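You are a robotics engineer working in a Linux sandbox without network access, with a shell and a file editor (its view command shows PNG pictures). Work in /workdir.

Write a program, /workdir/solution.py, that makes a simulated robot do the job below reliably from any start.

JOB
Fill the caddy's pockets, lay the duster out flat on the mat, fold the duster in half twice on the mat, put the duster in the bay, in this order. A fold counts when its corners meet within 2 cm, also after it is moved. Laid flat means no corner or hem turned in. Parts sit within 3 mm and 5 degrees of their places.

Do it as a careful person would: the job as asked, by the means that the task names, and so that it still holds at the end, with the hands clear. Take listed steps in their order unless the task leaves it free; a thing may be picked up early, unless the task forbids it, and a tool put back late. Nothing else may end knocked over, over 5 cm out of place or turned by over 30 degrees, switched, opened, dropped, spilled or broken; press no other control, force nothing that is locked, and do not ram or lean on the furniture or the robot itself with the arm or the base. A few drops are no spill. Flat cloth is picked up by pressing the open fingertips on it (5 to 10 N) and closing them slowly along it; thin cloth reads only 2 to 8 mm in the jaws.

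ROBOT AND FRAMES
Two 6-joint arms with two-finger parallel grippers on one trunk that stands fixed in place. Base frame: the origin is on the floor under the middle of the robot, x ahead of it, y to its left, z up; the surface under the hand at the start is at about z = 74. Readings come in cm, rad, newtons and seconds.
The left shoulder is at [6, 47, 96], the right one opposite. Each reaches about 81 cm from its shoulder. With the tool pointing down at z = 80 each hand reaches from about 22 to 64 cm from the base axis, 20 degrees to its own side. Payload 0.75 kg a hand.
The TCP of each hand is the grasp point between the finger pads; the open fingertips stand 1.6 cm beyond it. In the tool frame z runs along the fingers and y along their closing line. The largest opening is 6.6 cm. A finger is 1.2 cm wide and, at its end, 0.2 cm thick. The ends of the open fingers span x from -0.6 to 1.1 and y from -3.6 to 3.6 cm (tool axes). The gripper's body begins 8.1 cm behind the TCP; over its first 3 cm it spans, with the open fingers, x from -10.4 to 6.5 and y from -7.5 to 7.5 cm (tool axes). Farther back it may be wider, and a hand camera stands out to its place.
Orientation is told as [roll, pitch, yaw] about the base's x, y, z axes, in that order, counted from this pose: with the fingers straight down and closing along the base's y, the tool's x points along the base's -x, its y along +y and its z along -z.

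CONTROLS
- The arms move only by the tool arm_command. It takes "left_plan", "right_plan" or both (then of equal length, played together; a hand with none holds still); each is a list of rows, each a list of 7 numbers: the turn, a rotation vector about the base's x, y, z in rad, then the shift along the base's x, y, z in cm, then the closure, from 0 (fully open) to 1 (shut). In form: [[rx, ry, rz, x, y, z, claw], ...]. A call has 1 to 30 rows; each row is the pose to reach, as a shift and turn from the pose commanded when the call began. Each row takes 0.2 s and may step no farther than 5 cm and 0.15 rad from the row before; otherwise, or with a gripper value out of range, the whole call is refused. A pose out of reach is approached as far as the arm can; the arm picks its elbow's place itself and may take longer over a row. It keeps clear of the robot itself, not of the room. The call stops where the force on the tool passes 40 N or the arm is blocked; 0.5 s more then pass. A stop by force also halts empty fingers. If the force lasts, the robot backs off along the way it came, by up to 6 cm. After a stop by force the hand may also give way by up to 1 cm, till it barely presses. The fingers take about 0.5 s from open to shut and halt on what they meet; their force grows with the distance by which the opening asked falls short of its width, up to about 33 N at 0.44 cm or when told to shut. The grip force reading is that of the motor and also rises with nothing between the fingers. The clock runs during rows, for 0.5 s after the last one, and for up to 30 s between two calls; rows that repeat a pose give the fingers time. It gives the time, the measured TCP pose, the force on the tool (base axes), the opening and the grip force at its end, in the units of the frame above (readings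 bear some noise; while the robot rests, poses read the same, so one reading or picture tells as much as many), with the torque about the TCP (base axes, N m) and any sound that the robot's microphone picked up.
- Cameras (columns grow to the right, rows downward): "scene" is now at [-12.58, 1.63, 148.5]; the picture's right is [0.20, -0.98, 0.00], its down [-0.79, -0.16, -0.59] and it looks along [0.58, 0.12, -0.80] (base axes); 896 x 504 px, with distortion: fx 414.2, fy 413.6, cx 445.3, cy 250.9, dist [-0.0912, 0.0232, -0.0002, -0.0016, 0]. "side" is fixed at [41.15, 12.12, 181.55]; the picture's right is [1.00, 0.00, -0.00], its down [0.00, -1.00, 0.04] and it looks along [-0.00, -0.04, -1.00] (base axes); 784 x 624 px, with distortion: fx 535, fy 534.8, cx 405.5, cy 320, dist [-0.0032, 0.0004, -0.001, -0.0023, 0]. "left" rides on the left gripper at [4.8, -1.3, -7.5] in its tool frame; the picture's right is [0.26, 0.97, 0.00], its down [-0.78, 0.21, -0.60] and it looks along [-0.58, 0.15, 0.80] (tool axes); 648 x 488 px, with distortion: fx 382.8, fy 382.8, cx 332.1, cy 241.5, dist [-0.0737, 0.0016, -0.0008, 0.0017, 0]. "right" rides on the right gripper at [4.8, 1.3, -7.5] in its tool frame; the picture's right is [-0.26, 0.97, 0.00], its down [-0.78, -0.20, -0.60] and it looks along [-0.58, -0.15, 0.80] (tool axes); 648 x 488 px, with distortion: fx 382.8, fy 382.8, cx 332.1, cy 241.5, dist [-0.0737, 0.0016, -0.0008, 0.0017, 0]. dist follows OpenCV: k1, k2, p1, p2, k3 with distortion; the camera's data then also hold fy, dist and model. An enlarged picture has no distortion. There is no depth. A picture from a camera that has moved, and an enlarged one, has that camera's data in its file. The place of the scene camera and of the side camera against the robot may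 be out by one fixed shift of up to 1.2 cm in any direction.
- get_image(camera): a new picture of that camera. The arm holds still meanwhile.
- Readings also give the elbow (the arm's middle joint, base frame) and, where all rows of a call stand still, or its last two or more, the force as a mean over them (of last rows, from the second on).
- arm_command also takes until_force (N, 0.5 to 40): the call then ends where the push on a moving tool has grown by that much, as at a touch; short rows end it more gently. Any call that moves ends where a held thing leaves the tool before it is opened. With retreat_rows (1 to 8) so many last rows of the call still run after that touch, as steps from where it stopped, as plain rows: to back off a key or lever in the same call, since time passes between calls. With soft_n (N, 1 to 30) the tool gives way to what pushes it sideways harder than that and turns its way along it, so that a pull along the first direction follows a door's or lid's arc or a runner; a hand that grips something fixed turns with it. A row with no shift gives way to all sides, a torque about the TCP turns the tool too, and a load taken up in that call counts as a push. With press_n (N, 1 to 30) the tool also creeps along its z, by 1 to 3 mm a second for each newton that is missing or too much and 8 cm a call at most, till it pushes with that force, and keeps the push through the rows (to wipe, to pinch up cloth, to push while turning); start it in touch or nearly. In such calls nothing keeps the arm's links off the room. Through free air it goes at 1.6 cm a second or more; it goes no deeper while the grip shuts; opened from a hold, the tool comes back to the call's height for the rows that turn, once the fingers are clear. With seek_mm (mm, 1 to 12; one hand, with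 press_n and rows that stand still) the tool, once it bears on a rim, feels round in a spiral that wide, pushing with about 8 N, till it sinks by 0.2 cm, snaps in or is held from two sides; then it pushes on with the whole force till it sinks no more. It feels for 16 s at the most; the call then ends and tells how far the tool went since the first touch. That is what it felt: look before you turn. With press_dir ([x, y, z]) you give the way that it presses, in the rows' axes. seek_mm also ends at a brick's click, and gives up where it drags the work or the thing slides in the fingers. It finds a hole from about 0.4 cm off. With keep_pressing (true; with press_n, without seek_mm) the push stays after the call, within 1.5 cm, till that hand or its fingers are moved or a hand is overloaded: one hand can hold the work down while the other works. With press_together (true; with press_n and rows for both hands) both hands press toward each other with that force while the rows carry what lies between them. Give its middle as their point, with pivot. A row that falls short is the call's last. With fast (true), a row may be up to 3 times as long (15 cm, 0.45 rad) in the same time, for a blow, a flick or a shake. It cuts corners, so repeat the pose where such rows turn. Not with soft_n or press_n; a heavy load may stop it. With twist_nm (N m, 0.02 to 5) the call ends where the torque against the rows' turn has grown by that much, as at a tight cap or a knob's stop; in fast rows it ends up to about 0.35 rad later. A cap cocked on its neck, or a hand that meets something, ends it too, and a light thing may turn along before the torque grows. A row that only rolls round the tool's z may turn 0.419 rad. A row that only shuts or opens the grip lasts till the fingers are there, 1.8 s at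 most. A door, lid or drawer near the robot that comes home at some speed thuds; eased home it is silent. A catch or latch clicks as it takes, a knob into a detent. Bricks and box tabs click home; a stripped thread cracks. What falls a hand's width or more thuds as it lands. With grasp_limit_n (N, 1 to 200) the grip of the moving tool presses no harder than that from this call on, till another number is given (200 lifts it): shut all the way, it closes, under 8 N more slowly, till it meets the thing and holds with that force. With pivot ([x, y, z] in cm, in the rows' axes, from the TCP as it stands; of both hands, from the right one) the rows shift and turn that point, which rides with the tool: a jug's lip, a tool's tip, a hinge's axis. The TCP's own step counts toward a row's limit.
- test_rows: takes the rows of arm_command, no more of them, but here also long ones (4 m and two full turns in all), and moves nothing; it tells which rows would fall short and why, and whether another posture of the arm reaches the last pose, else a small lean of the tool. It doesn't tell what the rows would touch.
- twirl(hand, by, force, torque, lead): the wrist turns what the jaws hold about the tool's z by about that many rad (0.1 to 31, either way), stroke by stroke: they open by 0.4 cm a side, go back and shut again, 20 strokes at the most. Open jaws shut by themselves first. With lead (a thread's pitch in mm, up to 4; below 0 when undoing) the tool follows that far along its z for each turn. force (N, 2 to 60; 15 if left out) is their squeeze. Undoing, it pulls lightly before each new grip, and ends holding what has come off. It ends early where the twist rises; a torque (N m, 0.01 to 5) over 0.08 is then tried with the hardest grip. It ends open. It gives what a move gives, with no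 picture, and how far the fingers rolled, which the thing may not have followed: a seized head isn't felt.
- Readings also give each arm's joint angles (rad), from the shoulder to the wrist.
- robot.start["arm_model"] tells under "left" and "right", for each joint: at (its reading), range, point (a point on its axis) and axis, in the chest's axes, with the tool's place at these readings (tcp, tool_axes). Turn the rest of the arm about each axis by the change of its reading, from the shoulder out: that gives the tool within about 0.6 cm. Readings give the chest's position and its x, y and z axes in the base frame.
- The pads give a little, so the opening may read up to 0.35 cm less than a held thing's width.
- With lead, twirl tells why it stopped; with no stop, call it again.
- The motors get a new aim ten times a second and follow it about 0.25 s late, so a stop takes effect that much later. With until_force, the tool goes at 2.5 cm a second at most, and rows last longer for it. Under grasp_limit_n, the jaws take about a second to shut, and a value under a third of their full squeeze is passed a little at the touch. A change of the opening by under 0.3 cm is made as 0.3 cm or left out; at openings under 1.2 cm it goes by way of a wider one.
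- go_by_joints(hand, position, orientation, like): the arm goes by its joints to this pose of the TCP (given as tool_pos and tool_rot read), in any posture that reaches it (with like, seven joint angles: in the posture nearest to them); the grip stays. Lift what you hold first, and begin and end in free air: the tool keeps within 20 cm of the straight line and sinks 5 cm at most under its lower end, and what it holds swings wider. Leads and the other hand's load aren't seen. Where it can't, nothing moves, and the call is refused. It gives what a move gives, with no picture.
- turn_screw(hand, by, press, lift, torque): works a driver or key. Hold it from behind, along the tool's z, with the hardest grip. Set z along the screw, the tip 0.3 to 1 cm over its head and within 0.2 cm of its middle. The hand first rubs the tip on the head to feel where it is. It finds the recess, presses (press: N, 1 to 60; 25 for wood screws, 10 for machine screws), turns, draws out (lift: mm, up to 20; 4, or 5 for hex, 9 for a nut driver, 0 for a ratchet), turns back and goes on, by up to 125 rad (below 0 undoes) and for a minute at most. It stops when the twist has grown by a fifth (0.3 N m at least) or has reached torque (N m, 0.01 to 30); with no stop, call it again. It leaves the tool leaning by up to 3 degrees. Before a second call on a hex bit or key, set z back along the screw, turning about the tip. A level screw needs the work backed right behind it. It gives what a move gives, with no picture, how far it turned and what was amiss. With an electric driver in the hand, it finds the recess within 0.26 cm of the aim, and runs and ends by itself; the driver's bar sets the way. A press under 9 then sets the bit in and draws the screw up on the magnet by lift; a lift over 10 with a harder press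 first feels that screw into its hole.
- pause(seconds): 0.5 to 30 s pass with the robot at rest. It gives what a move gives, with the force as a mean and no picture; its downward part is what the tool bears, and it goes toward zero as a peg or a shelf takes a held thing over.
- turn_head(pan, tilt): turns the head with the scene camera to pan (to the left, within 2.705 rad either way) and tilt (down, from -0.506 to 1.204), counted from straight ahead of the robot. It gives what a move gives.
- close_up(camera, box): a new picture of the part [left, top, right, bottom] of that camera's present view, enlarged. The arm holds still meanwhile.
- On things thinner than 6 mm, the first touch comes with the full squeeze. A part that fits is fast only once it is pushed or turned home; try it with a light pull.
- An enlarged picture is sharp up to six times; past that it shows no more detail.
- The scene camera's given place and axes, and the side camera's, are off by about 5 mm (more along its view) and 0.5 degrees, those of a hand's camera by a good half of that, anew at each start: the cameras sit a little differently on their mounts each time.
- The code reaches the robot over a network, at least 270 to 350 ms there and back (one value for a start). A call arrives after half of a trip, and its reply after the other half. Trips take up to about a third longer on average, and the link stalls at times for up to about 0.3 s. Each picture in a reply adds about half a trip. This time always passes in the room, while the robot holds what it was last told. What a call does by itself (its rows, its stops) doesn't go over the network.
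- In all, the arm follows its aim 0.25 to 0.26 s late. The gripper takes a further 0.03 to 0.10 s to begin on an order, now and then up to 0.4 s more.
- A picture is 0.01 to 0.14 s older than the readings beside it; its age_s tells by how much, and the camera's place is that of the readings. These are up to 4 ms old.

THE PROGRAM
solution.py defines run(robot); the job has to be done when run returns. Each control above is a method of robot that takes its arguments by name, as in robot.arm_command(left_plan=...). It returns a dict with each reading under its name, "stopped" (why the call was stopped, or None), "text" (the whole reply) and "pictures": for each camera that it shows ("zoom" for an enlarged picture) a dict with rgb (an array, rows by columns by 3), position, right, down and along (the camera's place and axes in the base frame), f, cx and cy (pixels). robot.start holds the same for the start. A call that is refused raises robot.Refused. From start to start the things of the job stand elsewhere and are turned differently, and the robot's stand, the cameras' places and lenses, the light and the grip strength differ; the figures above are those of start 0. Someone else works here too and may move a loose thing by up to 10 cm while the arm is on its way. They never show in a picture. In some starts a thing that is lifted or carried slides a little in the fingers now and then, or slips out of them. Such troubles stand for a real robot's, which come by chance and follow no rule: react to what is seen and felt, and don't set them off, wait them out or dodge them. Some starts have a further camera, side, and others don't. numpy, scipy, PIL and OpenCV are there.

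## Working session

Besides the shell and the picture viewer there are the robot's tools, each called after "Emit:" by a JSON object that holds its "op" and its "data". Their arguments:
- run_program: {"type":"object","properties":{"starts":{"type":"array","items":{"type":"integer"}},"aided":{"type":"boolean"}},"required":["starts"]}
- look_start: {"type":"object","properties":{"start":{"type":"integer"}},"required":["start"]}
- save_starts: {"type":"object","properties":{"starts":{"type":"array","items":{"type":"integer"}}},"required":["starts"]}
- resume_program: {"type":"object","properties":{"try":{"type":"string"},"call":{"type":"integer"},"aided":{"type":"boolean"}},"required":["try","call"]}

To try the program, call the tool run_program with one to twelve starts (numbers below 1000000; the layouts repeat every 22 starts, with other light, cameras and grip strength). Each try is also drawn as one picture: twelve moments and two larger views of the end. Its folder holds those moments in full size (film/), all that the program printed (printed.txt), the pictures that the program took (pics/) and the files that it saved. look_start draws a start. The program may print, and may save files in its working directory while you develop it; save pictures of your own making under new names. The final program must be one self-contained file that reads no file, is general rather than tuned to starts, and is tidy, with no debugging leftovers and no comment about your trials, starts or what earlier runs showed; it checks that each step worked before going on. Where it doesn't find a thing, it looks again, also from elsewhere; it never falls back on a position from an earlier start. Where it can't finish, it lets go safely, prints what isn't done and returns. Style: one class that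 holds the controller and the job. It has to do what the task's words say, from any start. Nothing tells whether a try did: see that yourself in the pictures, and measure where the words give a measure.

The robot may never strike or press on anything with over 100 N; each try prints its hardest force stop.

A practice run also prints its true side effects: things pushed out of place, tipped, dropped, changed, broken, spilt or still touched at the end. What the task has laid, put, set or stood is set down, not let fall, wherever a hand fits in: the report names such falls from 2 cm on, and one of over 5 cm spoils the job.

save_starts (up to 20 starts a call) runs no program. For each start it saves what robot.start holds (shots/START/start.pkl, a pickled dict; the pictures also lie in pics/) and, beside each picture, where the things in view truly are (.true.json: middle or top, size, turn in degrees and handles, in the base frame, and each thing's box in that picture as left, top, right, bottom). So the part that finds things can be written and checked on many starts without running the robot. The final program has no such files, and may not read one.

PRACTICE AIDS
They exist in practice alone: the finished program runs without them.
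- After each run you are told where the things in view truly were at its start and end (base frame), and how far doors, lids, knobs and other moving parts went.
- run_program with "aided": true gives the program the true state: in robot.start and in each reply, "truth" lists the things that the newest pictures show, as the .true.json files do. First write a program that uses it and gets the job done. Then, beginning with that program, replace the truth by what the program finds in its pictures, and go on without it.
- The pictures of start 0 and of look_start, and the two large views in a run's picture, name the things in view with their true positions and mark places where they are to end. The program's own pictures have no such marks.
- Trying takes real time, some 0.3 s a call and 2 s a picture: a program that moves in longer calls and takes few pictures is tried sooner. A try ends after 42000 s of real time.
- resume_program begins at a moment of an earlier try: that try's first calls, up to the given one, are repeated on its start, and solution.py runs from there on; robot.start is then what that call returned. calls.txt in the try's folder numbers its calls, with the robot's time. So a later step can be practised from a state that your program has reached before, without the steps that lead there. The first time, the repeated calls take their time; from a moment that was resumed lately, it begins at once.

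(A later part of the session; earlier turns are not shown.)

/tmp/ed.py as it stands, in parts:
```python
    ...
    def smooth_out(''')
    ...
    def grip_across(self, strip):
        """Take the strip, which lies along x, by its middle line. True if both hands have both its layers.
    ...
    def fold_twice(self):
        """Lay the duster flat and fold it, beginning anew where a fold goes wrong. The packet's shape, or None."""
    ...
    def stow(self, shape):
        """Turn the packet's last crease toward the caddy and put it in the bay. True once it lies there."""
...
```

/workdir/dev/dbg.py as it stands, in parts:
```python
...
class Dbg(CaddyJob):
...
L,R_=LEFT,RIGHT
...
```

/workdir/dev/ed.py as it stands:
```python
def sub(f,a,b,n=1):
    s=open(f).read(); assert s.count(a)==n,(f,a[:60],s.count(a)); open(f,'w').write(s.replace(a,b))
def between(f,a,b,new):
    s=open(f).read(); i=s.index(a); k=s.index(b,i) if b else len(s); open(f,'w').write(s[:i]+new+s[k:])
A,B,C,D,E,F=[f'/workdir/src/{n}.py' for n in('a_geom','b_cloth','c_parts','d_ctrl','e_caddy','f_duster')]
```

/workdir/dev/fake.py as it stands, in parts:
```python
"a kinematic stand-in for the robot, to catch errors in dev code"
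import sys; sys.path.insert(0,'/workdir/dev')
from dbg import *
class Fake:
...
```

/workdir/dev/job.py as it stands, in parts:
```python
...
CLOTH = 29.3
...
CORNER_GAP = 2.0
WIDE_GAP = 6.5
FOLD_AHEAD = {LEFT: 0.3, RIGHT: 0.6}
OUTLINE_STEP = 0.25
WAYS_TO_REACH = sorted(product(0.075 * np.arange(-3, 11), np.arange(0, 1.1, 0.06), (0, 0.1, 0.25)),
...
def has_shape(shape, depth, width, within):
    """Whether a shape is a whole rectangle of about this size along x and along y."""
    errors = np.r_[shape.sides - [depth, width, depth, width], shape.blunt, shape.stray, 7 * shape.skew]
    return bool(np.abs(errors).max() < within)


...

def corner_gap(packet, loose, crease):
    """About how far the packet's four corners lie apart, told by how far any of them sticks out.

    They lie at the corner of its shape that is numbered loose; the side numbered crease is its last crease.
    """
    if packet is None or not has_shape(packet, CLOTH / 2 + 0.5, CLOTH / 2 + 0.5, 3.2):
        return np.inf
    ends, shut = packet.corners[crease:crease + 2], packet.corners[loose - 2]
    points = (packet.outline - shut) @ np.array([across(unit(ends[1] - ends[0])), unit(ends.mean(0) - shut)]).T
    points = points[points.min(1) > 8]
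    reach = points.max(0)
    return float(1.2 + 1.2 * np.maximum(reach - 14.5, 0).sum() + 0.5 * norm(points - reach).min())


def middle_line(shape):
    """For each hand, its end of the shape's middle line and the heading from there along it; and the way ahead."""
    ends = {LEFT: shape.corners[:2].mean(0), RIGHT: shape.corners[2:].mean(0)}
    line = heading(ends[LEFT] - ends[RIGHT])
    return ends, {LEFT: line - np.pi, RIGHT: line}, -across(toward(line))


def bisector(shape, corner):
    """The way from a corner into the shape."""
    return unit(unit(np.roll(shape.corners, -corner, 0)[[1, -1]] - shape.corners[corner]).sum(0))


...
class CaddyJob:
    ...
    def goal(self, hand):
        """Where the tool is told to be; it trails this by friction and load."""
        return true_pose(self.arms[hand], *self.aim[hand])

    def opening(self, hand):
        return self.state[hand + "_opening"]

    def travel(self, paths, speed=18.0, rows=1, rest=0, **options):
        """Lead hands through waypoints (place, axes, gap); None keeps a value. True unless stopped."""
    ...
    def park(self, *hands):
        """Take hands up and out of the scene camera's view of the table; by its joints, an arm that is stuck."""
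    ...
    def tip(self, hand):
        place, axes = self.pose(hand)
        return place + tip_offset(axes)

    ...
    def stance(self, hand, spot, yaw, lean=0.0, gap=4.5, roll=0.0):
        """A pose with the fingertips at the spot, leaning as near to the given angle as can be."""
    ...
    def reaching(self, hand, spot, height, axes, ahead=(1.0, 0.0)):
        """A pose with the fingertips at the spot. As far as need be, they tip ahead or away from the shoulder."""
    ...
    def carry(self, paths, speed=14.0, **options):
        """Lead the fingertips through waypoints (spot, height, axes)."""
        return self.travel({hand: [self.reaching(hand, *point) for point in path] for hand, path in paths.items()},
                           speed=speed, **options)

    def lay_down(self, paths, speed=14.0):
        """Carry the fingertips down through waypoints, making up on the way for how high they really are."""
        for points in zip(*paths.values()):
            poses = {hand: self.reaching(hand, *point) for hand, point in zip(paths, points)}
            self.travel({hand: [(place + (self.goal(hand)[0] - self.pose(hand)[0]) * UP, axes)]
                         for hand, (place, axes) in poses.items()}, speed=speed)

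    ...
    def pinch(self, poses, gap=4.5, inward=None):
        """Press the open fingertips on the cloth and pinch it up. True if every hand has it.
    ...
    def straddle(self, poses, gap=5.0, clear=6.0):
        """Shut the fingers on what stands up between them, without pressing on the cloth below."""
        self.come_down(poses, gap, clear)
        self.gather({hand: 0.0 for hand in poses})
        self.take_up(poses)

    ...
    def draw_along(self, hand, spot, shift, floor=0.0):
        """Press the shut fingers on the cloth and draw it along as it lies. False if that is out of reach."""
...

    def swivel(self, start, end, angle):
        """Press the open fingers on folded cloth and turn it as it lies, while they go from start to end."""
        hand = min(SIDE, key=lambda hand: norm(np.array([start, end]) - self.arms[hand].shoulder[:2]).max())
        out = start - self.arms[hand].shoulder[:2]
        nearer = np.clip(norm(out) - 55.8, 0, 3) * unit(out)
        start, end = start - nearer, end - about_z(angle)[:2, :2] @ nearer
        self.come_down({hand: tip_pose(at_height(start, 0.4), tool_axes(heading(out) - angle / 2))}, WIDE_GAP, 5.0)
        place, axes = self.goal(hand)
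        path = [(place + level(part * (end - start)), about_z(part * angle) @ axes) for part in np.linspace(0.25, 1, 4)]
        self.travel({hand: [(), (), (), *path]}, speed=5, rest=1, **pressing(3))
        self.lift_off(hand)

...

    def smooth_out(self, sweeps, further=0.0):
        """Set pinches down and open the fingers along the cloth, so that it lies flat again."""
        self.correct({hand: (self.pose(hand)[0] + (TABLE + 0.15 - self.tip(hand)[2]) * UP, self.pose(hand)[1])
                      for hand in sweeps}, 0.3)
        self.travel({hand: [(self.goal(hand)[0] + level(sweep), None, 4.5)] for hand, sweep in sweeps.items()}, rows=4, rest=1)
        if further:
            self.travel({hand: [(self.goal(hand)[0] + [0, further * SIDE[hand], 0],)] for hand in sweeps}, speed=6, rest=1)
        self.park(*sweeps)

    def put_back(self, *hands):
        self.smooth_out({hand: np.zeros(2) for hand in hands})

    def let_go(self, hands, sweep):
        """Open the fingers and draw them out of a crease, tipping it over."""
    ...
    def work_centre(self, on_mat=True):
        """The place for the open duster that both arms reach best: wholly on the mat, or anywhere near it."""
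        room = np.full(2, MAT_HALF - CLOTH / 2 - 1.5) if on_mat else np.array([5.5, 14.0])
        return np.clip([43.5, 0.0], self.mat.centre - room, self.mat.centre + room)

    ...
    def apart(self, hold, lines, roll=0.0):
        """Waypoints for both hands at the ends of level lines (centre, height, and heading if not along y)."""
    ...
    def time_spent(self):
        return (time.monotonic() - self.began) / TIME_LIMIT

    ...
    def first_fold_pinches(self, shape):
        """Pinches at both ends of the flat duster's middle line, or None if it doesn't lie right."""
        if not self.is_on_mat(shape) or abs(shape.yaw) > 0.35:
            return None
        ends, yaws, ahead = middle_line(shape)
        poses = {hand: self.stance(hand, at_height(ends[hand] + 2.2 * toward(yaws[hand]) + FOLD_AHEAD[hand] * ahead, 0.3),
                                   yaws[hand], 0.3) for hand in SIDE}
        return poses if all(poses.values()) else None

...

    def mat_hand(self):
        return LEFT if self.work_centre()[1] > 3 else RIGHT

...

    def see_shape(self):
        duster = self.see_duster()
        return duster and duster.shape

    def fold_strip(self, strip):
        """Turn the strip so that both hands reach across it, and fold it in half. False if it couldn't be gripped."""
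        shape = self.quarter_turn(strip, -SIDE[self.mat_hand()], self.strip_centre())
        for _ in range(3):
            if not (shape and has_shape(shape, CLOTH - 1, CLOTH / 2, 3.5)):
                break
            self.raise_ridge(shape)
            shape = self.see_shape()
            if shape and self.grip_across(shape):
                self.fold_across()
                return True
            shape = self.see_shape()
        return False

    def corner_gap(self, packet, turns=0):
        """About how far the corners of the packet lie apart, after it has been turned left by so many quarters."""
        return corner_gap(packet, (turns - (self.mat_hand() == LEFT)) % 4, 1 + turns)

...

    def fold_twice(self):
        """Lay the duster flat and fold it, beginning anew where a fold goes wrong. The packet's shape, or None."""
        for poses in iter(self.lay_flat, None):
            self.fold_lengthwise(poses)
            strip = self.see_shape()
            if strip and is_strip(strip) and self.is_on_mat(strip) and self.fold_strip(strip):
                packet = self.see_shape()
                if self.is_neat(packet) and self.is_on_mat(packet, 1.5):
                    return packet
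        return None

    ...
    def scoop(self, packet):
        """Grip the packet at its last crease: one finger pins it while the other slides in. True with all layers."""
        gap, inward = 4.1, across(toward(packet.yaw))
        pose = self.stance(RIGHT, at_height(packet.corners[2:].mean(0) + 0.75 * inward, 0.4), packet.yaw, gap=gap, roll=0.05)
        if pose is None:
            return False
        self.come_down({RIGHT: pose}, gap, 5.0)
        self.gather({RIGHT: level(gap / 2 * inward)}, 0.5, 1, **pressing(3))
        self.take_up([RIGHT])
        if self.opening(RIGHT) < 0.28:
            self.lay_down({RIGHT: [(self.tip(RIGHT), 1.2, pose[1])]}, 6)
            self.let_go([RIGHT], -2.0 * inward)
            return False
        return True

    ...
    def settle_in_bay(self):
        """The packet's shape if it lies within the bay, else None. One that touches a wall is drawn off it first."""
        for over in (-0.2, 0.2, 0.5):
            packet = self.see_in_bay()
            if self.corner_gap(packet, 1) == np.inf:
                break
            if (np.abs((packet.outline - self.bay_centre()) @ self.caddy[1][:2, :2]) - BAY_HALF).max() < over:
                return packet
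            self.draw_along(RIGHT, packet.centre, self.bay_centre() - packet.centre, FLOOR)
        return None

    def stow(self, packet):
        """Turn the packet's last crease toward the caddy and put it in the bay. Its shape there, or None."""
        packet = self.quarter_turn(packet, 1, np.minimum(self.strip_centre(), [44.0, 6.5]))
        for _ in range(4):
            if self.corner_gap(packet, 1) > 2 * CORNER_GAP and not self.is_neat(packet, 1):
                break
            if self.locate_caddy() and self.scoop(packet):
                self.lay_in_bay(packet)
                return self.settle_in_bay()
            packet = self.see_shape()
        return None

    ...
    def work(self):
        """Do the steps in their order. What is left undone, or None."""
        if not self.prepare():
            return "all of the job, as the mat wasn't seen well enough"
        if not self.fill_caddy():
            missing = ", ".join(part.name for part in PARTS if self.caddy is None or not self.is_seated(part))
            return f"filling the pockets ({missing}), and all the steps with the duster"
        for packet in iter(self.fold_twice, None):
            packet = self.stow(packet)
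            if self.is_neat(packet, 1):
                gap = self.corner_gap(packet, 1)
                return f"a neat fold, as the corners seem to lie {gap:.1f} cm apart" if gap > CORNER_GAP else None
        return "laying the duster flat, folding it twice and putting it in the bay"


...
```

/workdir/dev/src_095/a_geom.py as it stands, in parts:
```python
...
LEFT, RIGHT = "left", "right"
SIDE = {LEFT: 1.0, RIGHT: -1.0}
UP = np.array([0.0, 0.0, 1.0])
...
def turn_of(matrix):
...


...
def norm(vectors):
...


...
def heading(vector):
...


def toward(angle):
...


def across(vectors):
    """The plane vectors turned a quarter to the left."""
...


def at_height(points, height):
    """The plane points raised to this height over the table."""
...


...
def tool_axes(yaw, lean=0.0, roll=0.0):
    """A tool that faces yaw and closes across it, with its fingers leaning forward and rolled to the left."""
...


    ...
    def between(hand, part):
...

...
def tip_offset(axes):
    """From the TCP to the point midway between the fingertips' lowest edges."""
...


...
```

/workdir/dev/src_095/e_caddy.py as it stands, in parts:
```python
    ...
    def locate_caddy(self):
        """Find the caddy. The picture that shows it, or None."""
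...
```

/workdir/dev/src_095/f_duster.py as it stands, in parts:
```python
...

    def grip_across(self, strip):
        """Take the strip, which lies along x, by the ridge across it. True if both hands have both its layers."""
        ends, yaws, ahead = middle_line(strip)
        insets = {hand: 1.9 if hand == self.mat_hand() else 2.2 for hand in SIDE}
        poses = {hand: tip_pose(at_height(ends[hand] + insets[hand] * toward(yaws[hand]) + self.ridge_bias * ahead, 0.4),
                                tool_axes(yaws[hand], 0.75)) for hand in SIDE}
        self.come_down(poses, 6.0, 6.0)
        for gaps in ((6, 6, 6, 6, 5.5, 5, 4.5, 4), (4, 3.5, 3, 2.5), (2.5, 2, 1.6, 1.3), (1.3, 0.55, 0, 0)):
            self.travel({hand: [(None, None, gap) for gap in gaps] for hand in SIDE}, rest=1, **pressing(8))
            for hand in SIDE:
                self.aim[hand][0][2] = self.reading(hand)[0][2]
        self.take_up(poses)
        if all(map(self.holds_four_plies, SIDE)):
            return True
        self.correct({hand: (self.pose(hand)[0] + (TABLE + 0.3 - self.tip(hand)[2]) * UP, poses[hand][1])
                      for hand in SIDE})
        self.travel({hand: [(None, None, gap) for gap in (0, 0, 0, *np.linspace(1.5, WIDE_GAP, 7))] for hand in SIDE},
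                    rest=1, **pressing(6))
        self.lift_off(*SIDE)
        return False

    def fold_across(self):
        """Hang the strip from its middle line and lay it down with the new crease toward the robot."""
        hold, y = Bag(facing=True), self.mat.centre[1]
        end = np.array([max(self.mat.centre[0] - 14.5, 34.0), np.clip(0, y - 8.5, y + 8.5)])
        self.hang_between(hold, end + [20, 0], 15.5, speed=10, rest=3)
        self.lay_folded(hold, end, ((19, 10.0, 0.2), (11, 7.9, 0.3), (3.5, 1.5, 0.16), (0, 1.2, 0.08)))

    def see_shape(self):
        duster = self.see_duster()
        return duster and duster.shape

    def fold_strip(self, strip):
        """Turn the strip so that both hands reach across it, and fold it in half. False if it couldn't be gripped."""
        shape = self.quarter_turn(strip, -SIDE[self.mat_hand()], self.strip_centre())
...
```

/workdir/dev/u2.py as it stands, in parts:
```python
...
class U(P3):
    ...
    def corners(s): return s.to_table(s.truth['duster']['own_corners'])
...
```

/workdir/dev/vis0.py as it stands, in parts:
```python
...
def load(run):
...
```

View /workdir/v/s.png

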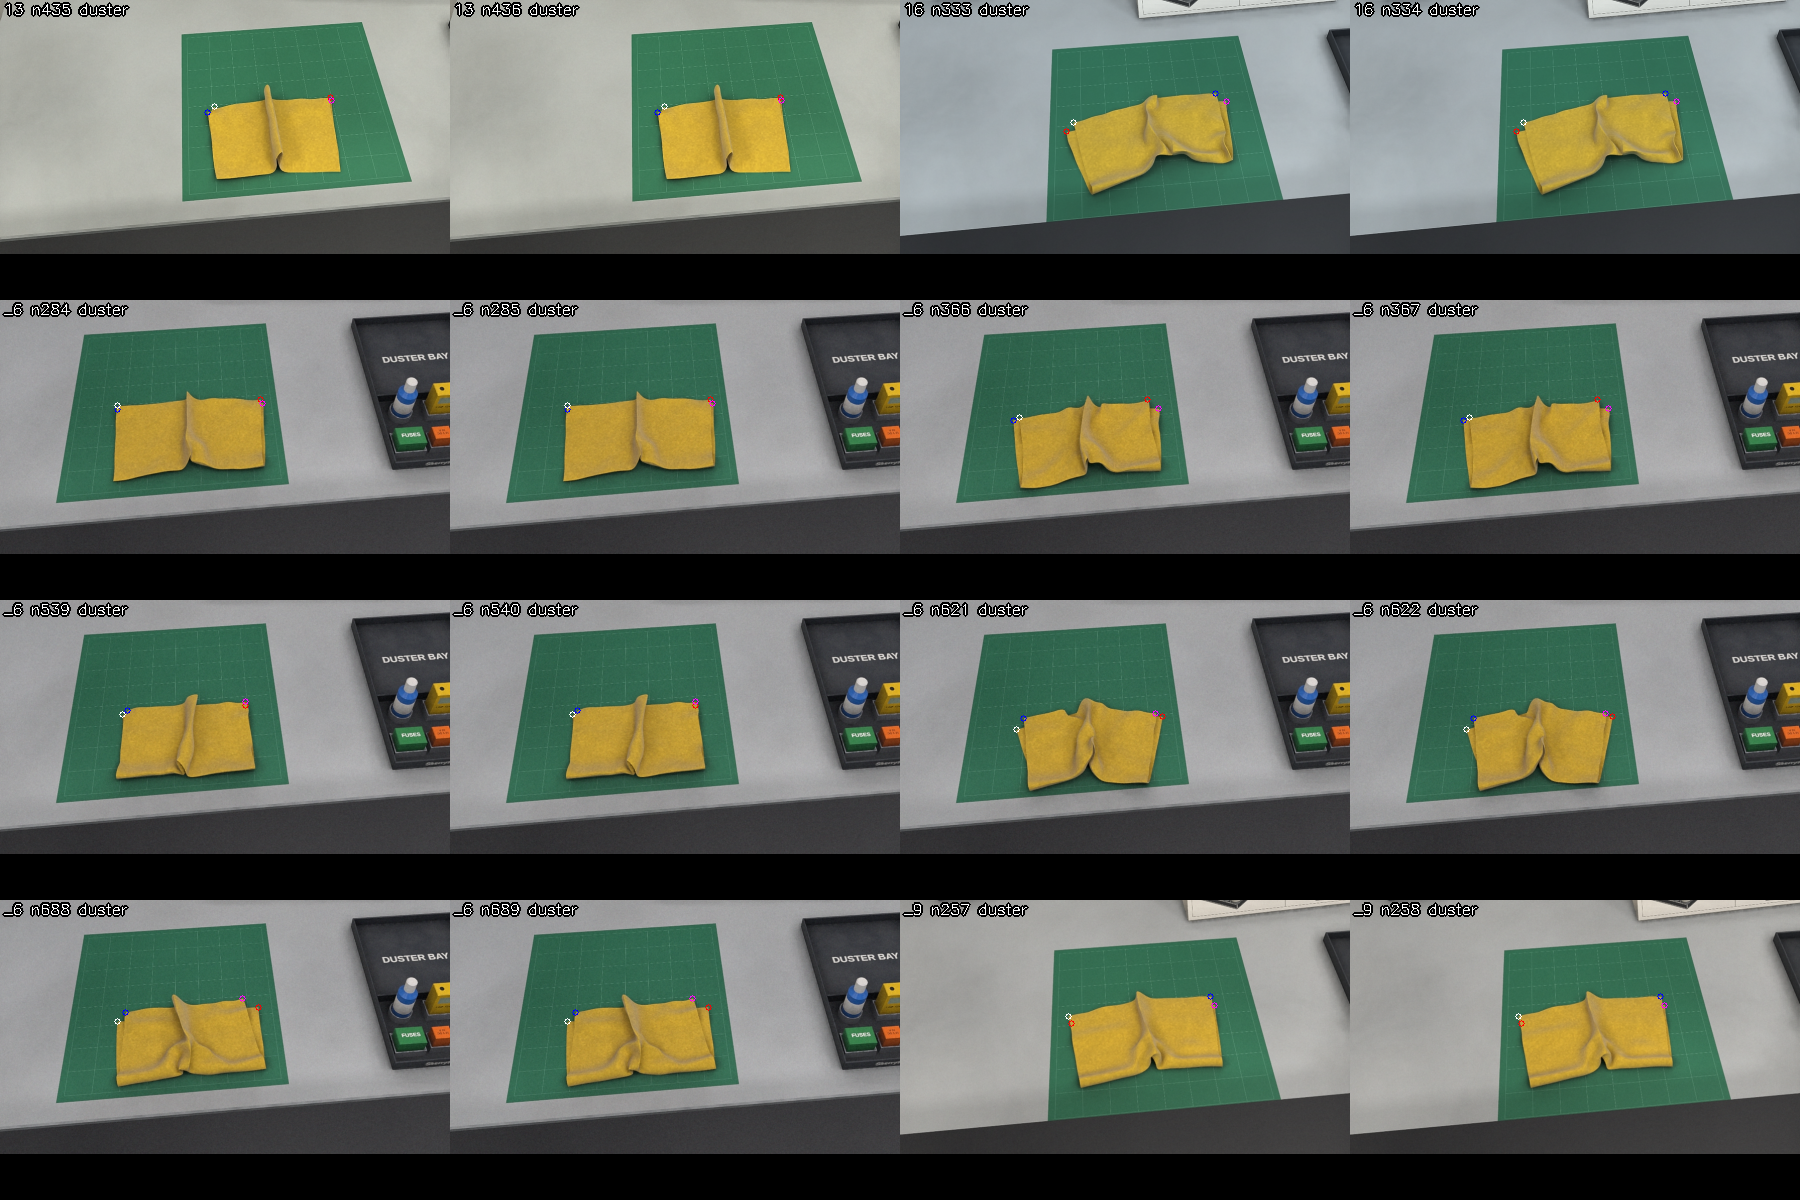

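```bash
cd /workdir; cp -r src dev/src_096a; cat > /tmp/e1.py <<'EOF'
import sys; sys.path.insert(0,'/workdir/dev')
from ed import *
sub(B,'FOLD_AHEAD = {LEFT: 0.3, RIGHT: 0.6}\n','')
between(B,'def middle_line','def bisector','''def middle_line(shape):
    """For each hand, its end of the shape's middle line and the heading from there along it."""
    ends = {LEFT: shape.corners[:2].mean(0), RIGHT: shape.corners[2:].mean(0)}
    line = heading(ends[LEFT] - ends[RIGHT])
    return ends, {LEFT: line - np.pi, RIGHT: line}


''')
between(F,'        ends, yaws, ahead = middle_line','        return poses if all','''        ends, yaws = middle_line(shape)
        poses = {hand: self.stance(hand, at_height(ends[hand] + 2.2 * toward(yaws[hand]), 0.3), yaws[hand], 0.3)
                 for hand in SIDE}
''')
between(F,'    def swivel(','    def smooth_out(','''    def draw_right(self, shape, y):
        """Draw folded cloth to the right as it lies, till its middle is no farther left than this. Its new shape."""
        for _ in range(3):
            if shape is None or shape.centre[1] < y + 1.5:
                break
            spot = shape.corners[2:].mean(0) + 5 * across(toward(shape.yaw))
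            any(self.draw_along(hand, spot, np.array([0, y - shape.centre[1]])) for hand in (RIGHT, LEFT))
            shape = self.see_shape()
        return shape

''')
between(F,'    def mat_hand(','    def see_shape(','''    def grip_across(self, strip):
        """Take the strip by its middle. True if the hand has both its layers.

        A pinch takes only the upper layer, except at the crease. So a ridge is raised there first;
        it runs across both layers, and the fingers then close on it at the strip's middle.
        """
        middle, crease = strip.corners.mean(0), strip.corners[1:3].mean(0) + 1.2 * toward(strip.yaw)
        crease = self.stance(RIGHT, at_height(crease, 0.3), strip.yaw, gap=WIDE_GAP)
        ridge = self.stance(RIGHT, at_height(middle, 0.45), strip.yaw)
        if not (crease and ridge and self.pinch({RIGHT: crease}, WIDE_GAP, middle)):
            self.park(RIGHT)
            return False
        self.travel({RIGHT: [(crease[0] + 4 * UP,), (crease[0] + 0.5 * UP,), (None, None, 2.0), (crease[0] + 6 * UP,)]}, speed=7)
        self.straddle({RIGHT: ridge}, 4.5, 5.0)
        if self.opening(RIGHT) < FOUR_PLIES:
            self.put_back(RIGHT)
            return False
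        return True

    def lead(self, end, yaw, points, speed=10):
        """Lead a crease to the right, through points (distance before the end, height, roll)."""
        back = across(toward(yaw))
        self.lay_down({RIGHT: [(end + before * back, height, tool_axes(yaw, 0.0, roll), back)
                               for before, height, roll in points]}, speed)

    def fold_across(self):
        """Hang the strip from its middle and lay it down with the new crease toward the caddy."""
        start, end = self.tip(RIGHT)[:2], np.maximum(self.mat.centre - [9.5, 12], [38, -18])
        self.carry({RIGHT: [(start, 11.0, self.goal(RIGHT)[1]), (end + [0, 22], 16.0, tool_axes(0.0), (0, 1))]}, speed=10, rest=3)
        self.lead(end, 0.0, ((19, 12.5, 0.18), (7, 8.5, 0.42), (1.5, 3.4, 0.6), (0, 1.2, 0.6)))
        self.let_go([RIGHT], np.array([0, -3.5]))
        self.laid = [end + [side * CLOTH / 4, 0] for side in (1, -1)]

''')
between(F,'    def fold_strip(','    def fold_twice(','''    def fold_strip(self, strip):
        """Bring the strip within the right hand's reach and fold it in half. False if it couldn't be gripped."""
        strip = self.draw_right(strip, -3.0)
        for _ in range(2):
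            if not (strip and has_shape(strip, CLOTH / 2, CLOTH - 2.5, 4.0)):
                break
            if self.grip_across(strip):
                self.fold_across()
                return True
            strip = self.see_shape()
        return False

    def is_neat(self, packet):
        """Whether the packet's corners meet. As time runs short, a worse packet is better than none."""
        return corner_gap(packet) < CORNER_GAP + 8 * max(self.time_spent() - 0.7, 0)

''')
sub(B,'WIDE_GAP = 6.5\n','WIDE_GAP = 6.5\nFOUR_PLIES = 0.28\n')
between(B,'def corner_gap','    points = (packet','''def corner_gap(packet):
    """About how far the packet's four corners lie apart, told by how far any of them sticks out."""
    if packet is None or not has_shape(packet, CLOTH / 2 + 0.5, CLOTH / 2 + 0.5, 3.2):
        return np.inf
    ends, shut = packet.corners[2:], packet.corners[2]
''')
sub(F,'self.opening(RIGHT) < 0.28:','self.opening(RIGHT) < FOUR_PLIES:')
sub(F,'if self.corner_gap(packet, 1) == np.inf:','if corner_gap(packet) == np.inf:')
between(F,'    def stow(','            if self.locate_caddy()','''    def stow(self, packet):
        """Put the packet in the bay. Its shape there, or None."""
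        packet = self.draw_right(packet, 4.5)
        for _ in range(4):
            if corner_gap(packet) > 2 * CORNER_GAP and not self.is_neat(packet):
                break
''')
sub(F,'''            if self.is_neat(packet, 1):
                gap = self.corner_gap(packet, 1)''','''            if self.is_neat(packet):
                gap = corner_gap(packet)''')
EOF
python3 /tmp/e1.py && python3 dev/build.py && cat > dev/t42.py <<'EOF'
"reach of fold paths per layout"
import sys; sys.path.insert(0,'/workdir/dev')
from fake import *
Fake.Refused=ValueError
def mk(n):
    os.makedirs(f'/tmp/f_start{n}',exist_ok=True); os.chdir(f'/tmp/f_start{n}')
    r=Fake(n,[]); j=Dbg(r); j.mat,j.scene_fix,errs,j.frame['scene']=pickle.load(open(f'/workdir/cache/{n}.pkl','rb'))
    for h in SIDE: j.arms[h].errors=errs[h]
    return j
def dev(j,h,pt):
    p,R=j.reaching(h,*pt); return '%4.1f/%.2f'%(norm(p+tip_offset(R)-at_height(pt[0],pt[1])),norm(turn_of(R@pt[2].T)))
if __name__=='__main__':
  for n in (0,1,7,6,14,9,10):
    j=mk(n); end=np.array([max(j.mat.centre[0]-14,34.),j.work_centre()[1]]); hold=Bag(facing=True,width=25.5); print('start',n,j.mat.centre)
    for t in(0,.45,.85):
        P=j.apart(hold,[(end+[b,0],z) for b,z in((25,15.5),(22,12.5),(19,15.5),(14,11),(8.5,9),(1.5,4.5),(0,3.2),(0,1))],t)
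        for h in SIDE: print('  f1',t,h[0],*[dev(j,h,p) for p in P[h]])
    for off in(12,16):
      end=np.maximum(j.mat.centre-[9.5,off],[38,-18])
      for path in (((22,16,0),(19,12.5,.18),(7,8.5,.42),(1.5,3.4,.6),(0,1.2,.6)),((24,16,.6),(21,12,.8),(12,9,1.1),(3.2,5.5,1.25),(1.5,3.2,1.1),(.6,1.3,.85))):
        print('  f2',end,*[dev(j,R_,(end+[0,b],z,tool_axes(0.,0.,r),(0,1))) for b,z,r in path])
EOF
python3 dev/t42.py; sed -n '/^def hull_of/,/^def body/p' src/a_geom.py; sed -n '/def blocks/,/^    def [a-z]*(/p' src/e_caddy.py
```

```text
start 0 [50.9  18.12]
  f1 0 l  0.0/0.00  0.0/0.00  0.0/0.00  0.0/0.00  0.0/0.00  0.0/0.00  0.0/0.00  0.0/0.00
  f1 0 r  0.0/0.82  0.0/0.75  0.0/0.60  0.0/0.27  0.0/0.08  0.0/0.00  0.0/0.00  0.0/0.00
  f1 0.45 l  0.0/0.00  0.0/0.00  0.0/0.00  0.0/0.00  0.0/0.07  0.0/0.22  0.0/0.22 24.4/1.62
  f1 0.45 r  0.0/0.53  0.0/0.30  0.0/0.15  0.0/0.00  0.0/0.00  0.0/0.00  0.0/0.00  0.0/0.00
  f1 0.85 l  0.0/0.15  0.0/0.22  0.0/0.22  0.0/0.30  0.0/0.32 20.6/1.80 22.3/1.80 24.4/1.80
  f1 0.85 r  0.0/0.07  0.0/0.00  0.0/0.00  0.0/0.00  0.0/0.00  0.0/0.00  0.0/0.00  0.0/0.00
  f2 [41.4   6.12]  4.5/1.23  3.0/0.96  0.0/0.22  0.0/0.00  0.0/0.00
  f2 [41.4   6.12]  6.0/0.72  4.5/0.47  0.0/0.00  0.0/0.07  0.0/0.00  0.0/0.00
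  f2 [41.4   2.12]  1.5/1.26  0.0/0.92  0.0/0.07  0.0/0.00  0.0/0.00
  f2 [41.4   2.12]  3.0/0.68  1.5/0.41  0.0/0.00  0.0/0.07  0.0/0.00  0.0/0.00
start 1 [49.1 13.6]
  f1 0 l  0.0/0.00  0.0/0.00  0.0/0.00  0.0/0.00  0.0/0.00  0.0/0.00  0.0/0.00  0.0/0.00
  f1 0 r  0.0/0.75  0.0/0.53  0.0/0.45  0.0/0.15  0.0/0.00  0.0/0.00  0.0/0.00  0.0/0.00
  f1 0.45 l  0.0/0.00  0.0/0.00  0.0/0.00  0.0/0.00  0.0/0.07  0.0/0.22 29.4/1.75 31.4/1.75
  f1 0.45 r  0.0/0.30  0.0/0.08  0.0/0.00  0.0/0.00  0.0/0.00  0.0/0.00  0.0/0.00  0.0/0.00
  f1 0.85 l  0.0/0.15  0.0/0.22  0.0/0.22  0.0/0.28  0.0/0.30 28.4/1.92 29.4/1.92 31.4/1.92
  f1 0.85 r  0.0/0.00  0.0/0.00  0.0/0.00  0.0/0.00  0.0/0.00  0.0/0.00  0.0/0.00  0.0/0.00
  f2 [39.6  1.6]  0.0/1.31  0.0/0.90  0.0/0.07  0.0/0.00  0.0/0.00
  f2 [39.6  1.6]  3.0/0.67  1.5/0.47  0.0/0.00  0.0/0.07  0.0/0.00  0.0/0.00
  f2 [39.6 -2.4]  0.0/1.08  0.0/0.75  0.0/0.00  0.0/0.00  0.0/0.00
  f2 [39.6 -2.4]  0.0/0.70  0.0/0.30  0.0/0.00  0.0/0.07  0.0/0.00  0.0/0.00
start 7 [50.77  7.99]
  f1 0 l  0.0/0.15  0.0/0.00  0.0/0.00  0.0/0.00  0.0/0.00  0.0/0.00  0.0/0.00  0.0/0.00
  f1 0 r  0.0/0.45  0.0/0.30  0.0/0.22  0.0/0.00  0.0/0.00  0.0/0.00  0.0/0.00  0.0/0.00
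  f1 0.45 l  0.0/0.00  0.0/0.00  0.0/0.00  0.0/0.00  0.0/0.00  0.0/0.22  0.0/0.22  0.0/0.22
  f1 0.45 r  0.0/0.00  0.0/0.00  0.0/0.00  0.0/0.00  0.0/0.00  0.0/0.00  0.0/0.00  0.0/0.00
  f1 0.85 l  0.0/0.07  0.0/0.22  0.0/0.15  0.0/0.10  0.0/0.12  0.0/0.24  0.0/0.22  0.0/0.25
  f1 0.85 r  0.0/0.00  0.0/0.00  0.0/0.00  0.0/0.00  0.0/0.00  0.0/0.00  0.0/0.00  0.0/0.00
  f2 [41.27 -4.01]  0.0/0.97  0.0/0.60  0.0/0.00  0.0/0.00  0.0/0.00
  f2 [41.27 -4.01]  0.0/0.60  0.0/0.15  0.0/0.00  0.0/0.07  0.0/0.00  0.0/0.00
  f2 [41.27 -8.01]  0.0/0.80  0.0/0.45  0.0/0.00  0.0/0.00  0.0/0.00
  f2 [41.27 -8.01]  0.0/0.30  0.0/0.00  0.0/0.00  0.0/0.07  0.0/0.00  0.0/0.00
start 6 [45.07  8.57]
  f1 0 l  0.0/0.00  0.0/0.00  0.0/0.00  0.0/0.00  0.0/0.00  0.0/0.00  0.0/0.00  0.0/0.00
  f1 0 r  0.0/0.38  0.0/0.15  0.0/0.08  0.0/0.00  0.0/0.00  0.0/0.00  0.0/0.00  0.0/0.00
  f1 0.45 l  0.0/0.00  0.0/0.00  0.0/0.00  0.0/0.00  0.0/0.07  0.0/0.22  0.0/0.21 22.0/1.68
  f1 0.45 r  0.0/0.00  0.0/0.00  0.0/0.00  0.0/0.00  0.0/0.00  0.0/0.00  0.0/0.00  0.0/0.00
  f1 0.85 l  0.0/0.15  0.0/0.22  0.0/0.22  0.0/0.12  0.0/0.18  0.0/0.22  0.0/0.25  0.0/0.30
  f1 0.85 r  0.0/0.00  0.0/0.00  0.0/0.00  0.0/0.00  0.0/0.00  0.0/0.00  0.0/0.00  0.0/0.00
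  f2 [38.   -3.43]  0.0/0.86  0.0/0.53  0.0/0.00  0.0/0.00  0.0/0.00
  f2 [38.   -3.43]  0.0/0.45  0.0/0.00  0.0/0.00  0.0/0.15  0.0/0.07  0.0/0.00
  f2 [38.   -7.43]  0.0/0.67  0.0/0.30  0.0/0.00  0.0/0.00  0.0/0.00
  f2 [38.   -7.43]  0.0/0.15  0.0/0.00  0.0/0.00  0.0/0.15  0.0/0.00  0.0/0.00
start 14 [41.34  3.73]
  f1 0 l  0.0/0.08  0.0/0.00  0.0/0.00  0.0/0.00  0.0/0.00  0.0/0.00  0.0/0.00  0.0/0.00
  f1 0 r  0.0/0.15  0.0/0.00  0.0/0.00  0.0/0.00  0.0/0.00  0.0/0.00  0.0/0.00  0.0/0.00
  f1 0.45 l  0.0/0.00  0.0/0.00  0.0/0.00  0.0/0.00  0.0/0.00  0.0/0.15  0.0/0.08  0.0/0.10
  f1 0.45 r  0.0/0.00  0.0/0.00  0.0/0.00  0.0/0.00  0.0/0.00  0.0/0.00  0.0/0.00  0.0/0.08
  f1 0.85 l  0.0/0.07  0.0/0.15  0.0/0.00  0.0/0.07  0.0/0.07  0.0/0.22  0.0/0.17  0.0/0.24
  f1 0.85 r  0.0/0.00  0.0/0.00  0.0/0.00  0.0/0.00  0.0/0.00  0.0/0.07  0.0/0.07  0.0/0.22
  f2 [38.   -8.27]  0.0/0.60  0.0/0.22  0.0/0.00  0.0/0.00  0.0/0.00
  f2 [38.   -8.27]  0.0/0.07  0.0/0.00  0.0/0.00  0.0/0.22  0.0/0.07  0.0/0.00
  f2 [ 38.   -12.27]  0.0/0.45  0.0/0.08  0.0/0.00  0.0/0.00  0.0/0.00
  f2 [ 38.   -12.27]  0.0/0.00  0.0/0.00  0.0/0.00  0.0/0.15  0.0/0.00  0.0/0.00
start 9 [39.68 -6.  ]
  f1 0 l  0.0/0.30  0.0/0.08  0.0/0.00  0.0/0.00  0.0/0.00  0.0/0.00  0.0/0.00  0.0/0.00
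  f1 0 r  0.0/0.08  0.0/0.00  0.0/0.00  0.0/0.00  0.0/0.00  0.0/0.00  0.0/0.00  0.0/0.00
  f1 0.45 l  0.0/0.00  0.0/0.00  0.0/0.00  0.0/0.00  0.0/0.00  0.0/0.00  0.0/0.00  0.0/0.08
  f1 0.45 r  0.0/0.00  0.0/0.00  0.0/0.00  0.0/0.00  0.0/0.00  0.0/0.15  0.0/0.22  0.0/0.19
  f1 0.85 l  0.0/0.00  0.0/0.00  0.0/0.00  0.0/0.00  0.0/0.00  0.0/0.07  0.0/0.07  0.0/0.15
  f1 0.85 r  0.0/0.07  0.0/0.15  0.0/0.07  0.0/0.07  0.0/0.15  0.0/0.24  0.0/0.20  0.0/0.24
  f2 [ 38. -18.]  0.0/0.22  0.0/0.00  0.0/0.00  0.0/0.00  0.0/0.00
  f2 [ 38. -18.]  0.0/0.00  0.0/0.00  0.0/0.00  0.0/0.00  0.0/0.00  0.0/0.00
  f2 [ 38. -18.]  0.0/0.22  0.0/0.00  0.0/0.00  0.0/0.00  0.0/0.00
  f2 [ 38. -18.]  0.0/0.00  0.0/0.00  0.0/0.00  0.0/0.00  0.0/0.00  0.0/0.00
start 10 [ 43.66 -11.29]
  f1 0 l  0.0/0.45  0.0/0.30  0.0/0.22  0.0/0.00  0.0/0.00  0.0/0.00  0.0/0.00  0.0/0.00
  f1 0 r  0.0/0.08  0.0/0.00  0.0/0.00  0.0/0.00  0.0/0.00  0.0/0.00  0.0/0.00  0.0/0.00
  f1 0.45 l  0.0/0.00  0.0/0.00  0.0/0.00  0.0/0.00  0.0/0.00  0.0/0.00  0.0/0.00  0.0/0.00
  f1 0.45 r  0.0/0.00  0.0/0.00  0.0/0.00  0.0/0.00  0.0/0.00  0.0/0.15  0.0/0.22  0.0/0.22
  f1 0.85 l  0.0/0.00  0.0/0.00  0.0/0.00  0.0/0.00  0.0/0.00  0.0/0.00  0.0/0.00  0.0/0.00
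  f1 0.85 r  0.0/0.07  0.0/0.15  0.0/0.15  0.0/0.13  0.0/0.18  0.0/0.26  0.0/0.31 38.1/1.82
  f2 [ 38. -18.]  0.0/0.30  0.0/0.00  0.0/0.00  0.0/0.00  0.0/0.00
  f2 [ 38. -18.]  0.0/0.00  0.0/0.00  0.0/0.00  0.0/0.00  0.0/0.00  0.0/0.00
  f2 [ 38. -18.]  0.0/0.30  0.0/0.00  0.0/0.00  0.0/0.00  0.0/0.00
  f2 [ 38. -18.]  0.0/0.00  0.0/0.00  0.0/0.00  0.0/0.00  0.0/0.00  0.0/0.00
def hull_of(gap):
    """Points on the gripper's outside in the tool frame; the first eight are the finger ends."""
    points = []
    for z in (1.65, 0.8, *np.arange(0.0, -7.1, -1.0)):
        half, thick = min(0.6 + 0.27 * (1.7 - z), 2.4), min(0.25 + 0.52 * (1.7 - z), 4.0)
        points += [[0.3 + x, side * (gap / 2 + y), z] for x in np.linspace(-half, half, 2 if z > 0 else 4)
                   for side in (-1, 1) for y in np.linspace(0, thick, 2 if z > -2 else 3)]
    blocks = [((-2, -0.5, 1, 2.5), np.linspace(-7.5, 7.5, 11), (-8, -11)),
              ((3.7, 5.1, 6.5), np.linspace(-2.7, 2.7, 5), (-5.6, -7.1, -8.6)),
              (np.linspace(-12, -3.5, 7), np.linspace(-3, 3, 5), (-8, -11.5, -15)),
              ((-4, 0, 4), (-4, 0, 4), (-15, -20, -23))]
    return np.array(points + [[x, y, z] for xs, ys, zs in blocks for x in xs for y in ys for z in zs], float)


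def body(place, axes, gap):
    def blocks(self, besides=None):
        """All that stands on the bench, as blocks (pose, half widths, height)."""
        parts = [part for part in PARTS if part.name in self.found and part is not besides]
        return [(self.found[part.name], part.half, part.height) for part in parts] + caddy_blocks(self.caddy)

    def room(self, pose, gap, blocks):
```

```bash
cd /workdir; ls; ls dev src; wc -l src/*.py; cat solution.py
```

```text
cache
dev
pics
runs
shots
solution.py
src
start0
v
dev:
__pycache__
all.py
b_044.py
build.py
byv.py
cal.pkl
cl.py
cl2.py
cl3.py
corner.py
crep.py
dbg.py
ear.py
ed.py
f1tab.py
f_044.py
f_052.py
f_078.py
f_089.py
f_old.py
fake.py
full.py
g1.py
job.py
job_050.py
job_052.py
last.py
lib.py
mk.py
multi.py
nf.py
pa.py
pick.py
pk.py
ps.py
pv.py
pv2.py
q1.py
q10.py
q11.py
q2.py
q3.py
q4.py
q5.py
q6.py
q7.py
q8.py
q9.py
r1.py
r10.py
r2.py
r3.py
r4.py
r5.py
r6.py
r7.py
r8.py
r9.py
rep.py
sel.py
sf.py
sheet.py
show.sh
smoke.py
src_093
src_095
src_096a
st2.py
states.py
t1.py
t10.py
t11.py
t12.py
t13.py
t14.py
t15.py
t16.py
t17.py
t18.py
t19.py
t2.py
t20.py
t21.py
t22.py
t23.py
t24.py
t25.py
t26.py
t27.py
t28.py
t29.py
t3.py
t30.py
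t31.py
t32.py
t4.py
t40.py
t41.py
t42.py
t5.py
t6.py
t7.py
t8.py
t9.py
tipdata.py
u1.py
u2.py
v1.py
v2.py
vis0.py
w1.py
w2.py
w3.py
w4.py
w5.py
w6.py
w7.py
w8.py
w9.py
x1.py
x2.py
x3.py
x4.py
y1.py
z1.py
z2.py
z3.py
z4.py

src:
a_geom.py
b_cloth.py
c_parts.py
d_ctrl.py
e_caddy.py
f_duster.py
   398 src/a_geom.py
   207 src/b_cloth.py
   324 src/c_parts.py
   214 src/d_ctrl.py
   319 src/e_caddy.py
   604 src/f_duster.py
  2066 total
import sys; sys.path.insert(0,'/workdir/dev')
from g1 import *
run=guarded(G,main)
```

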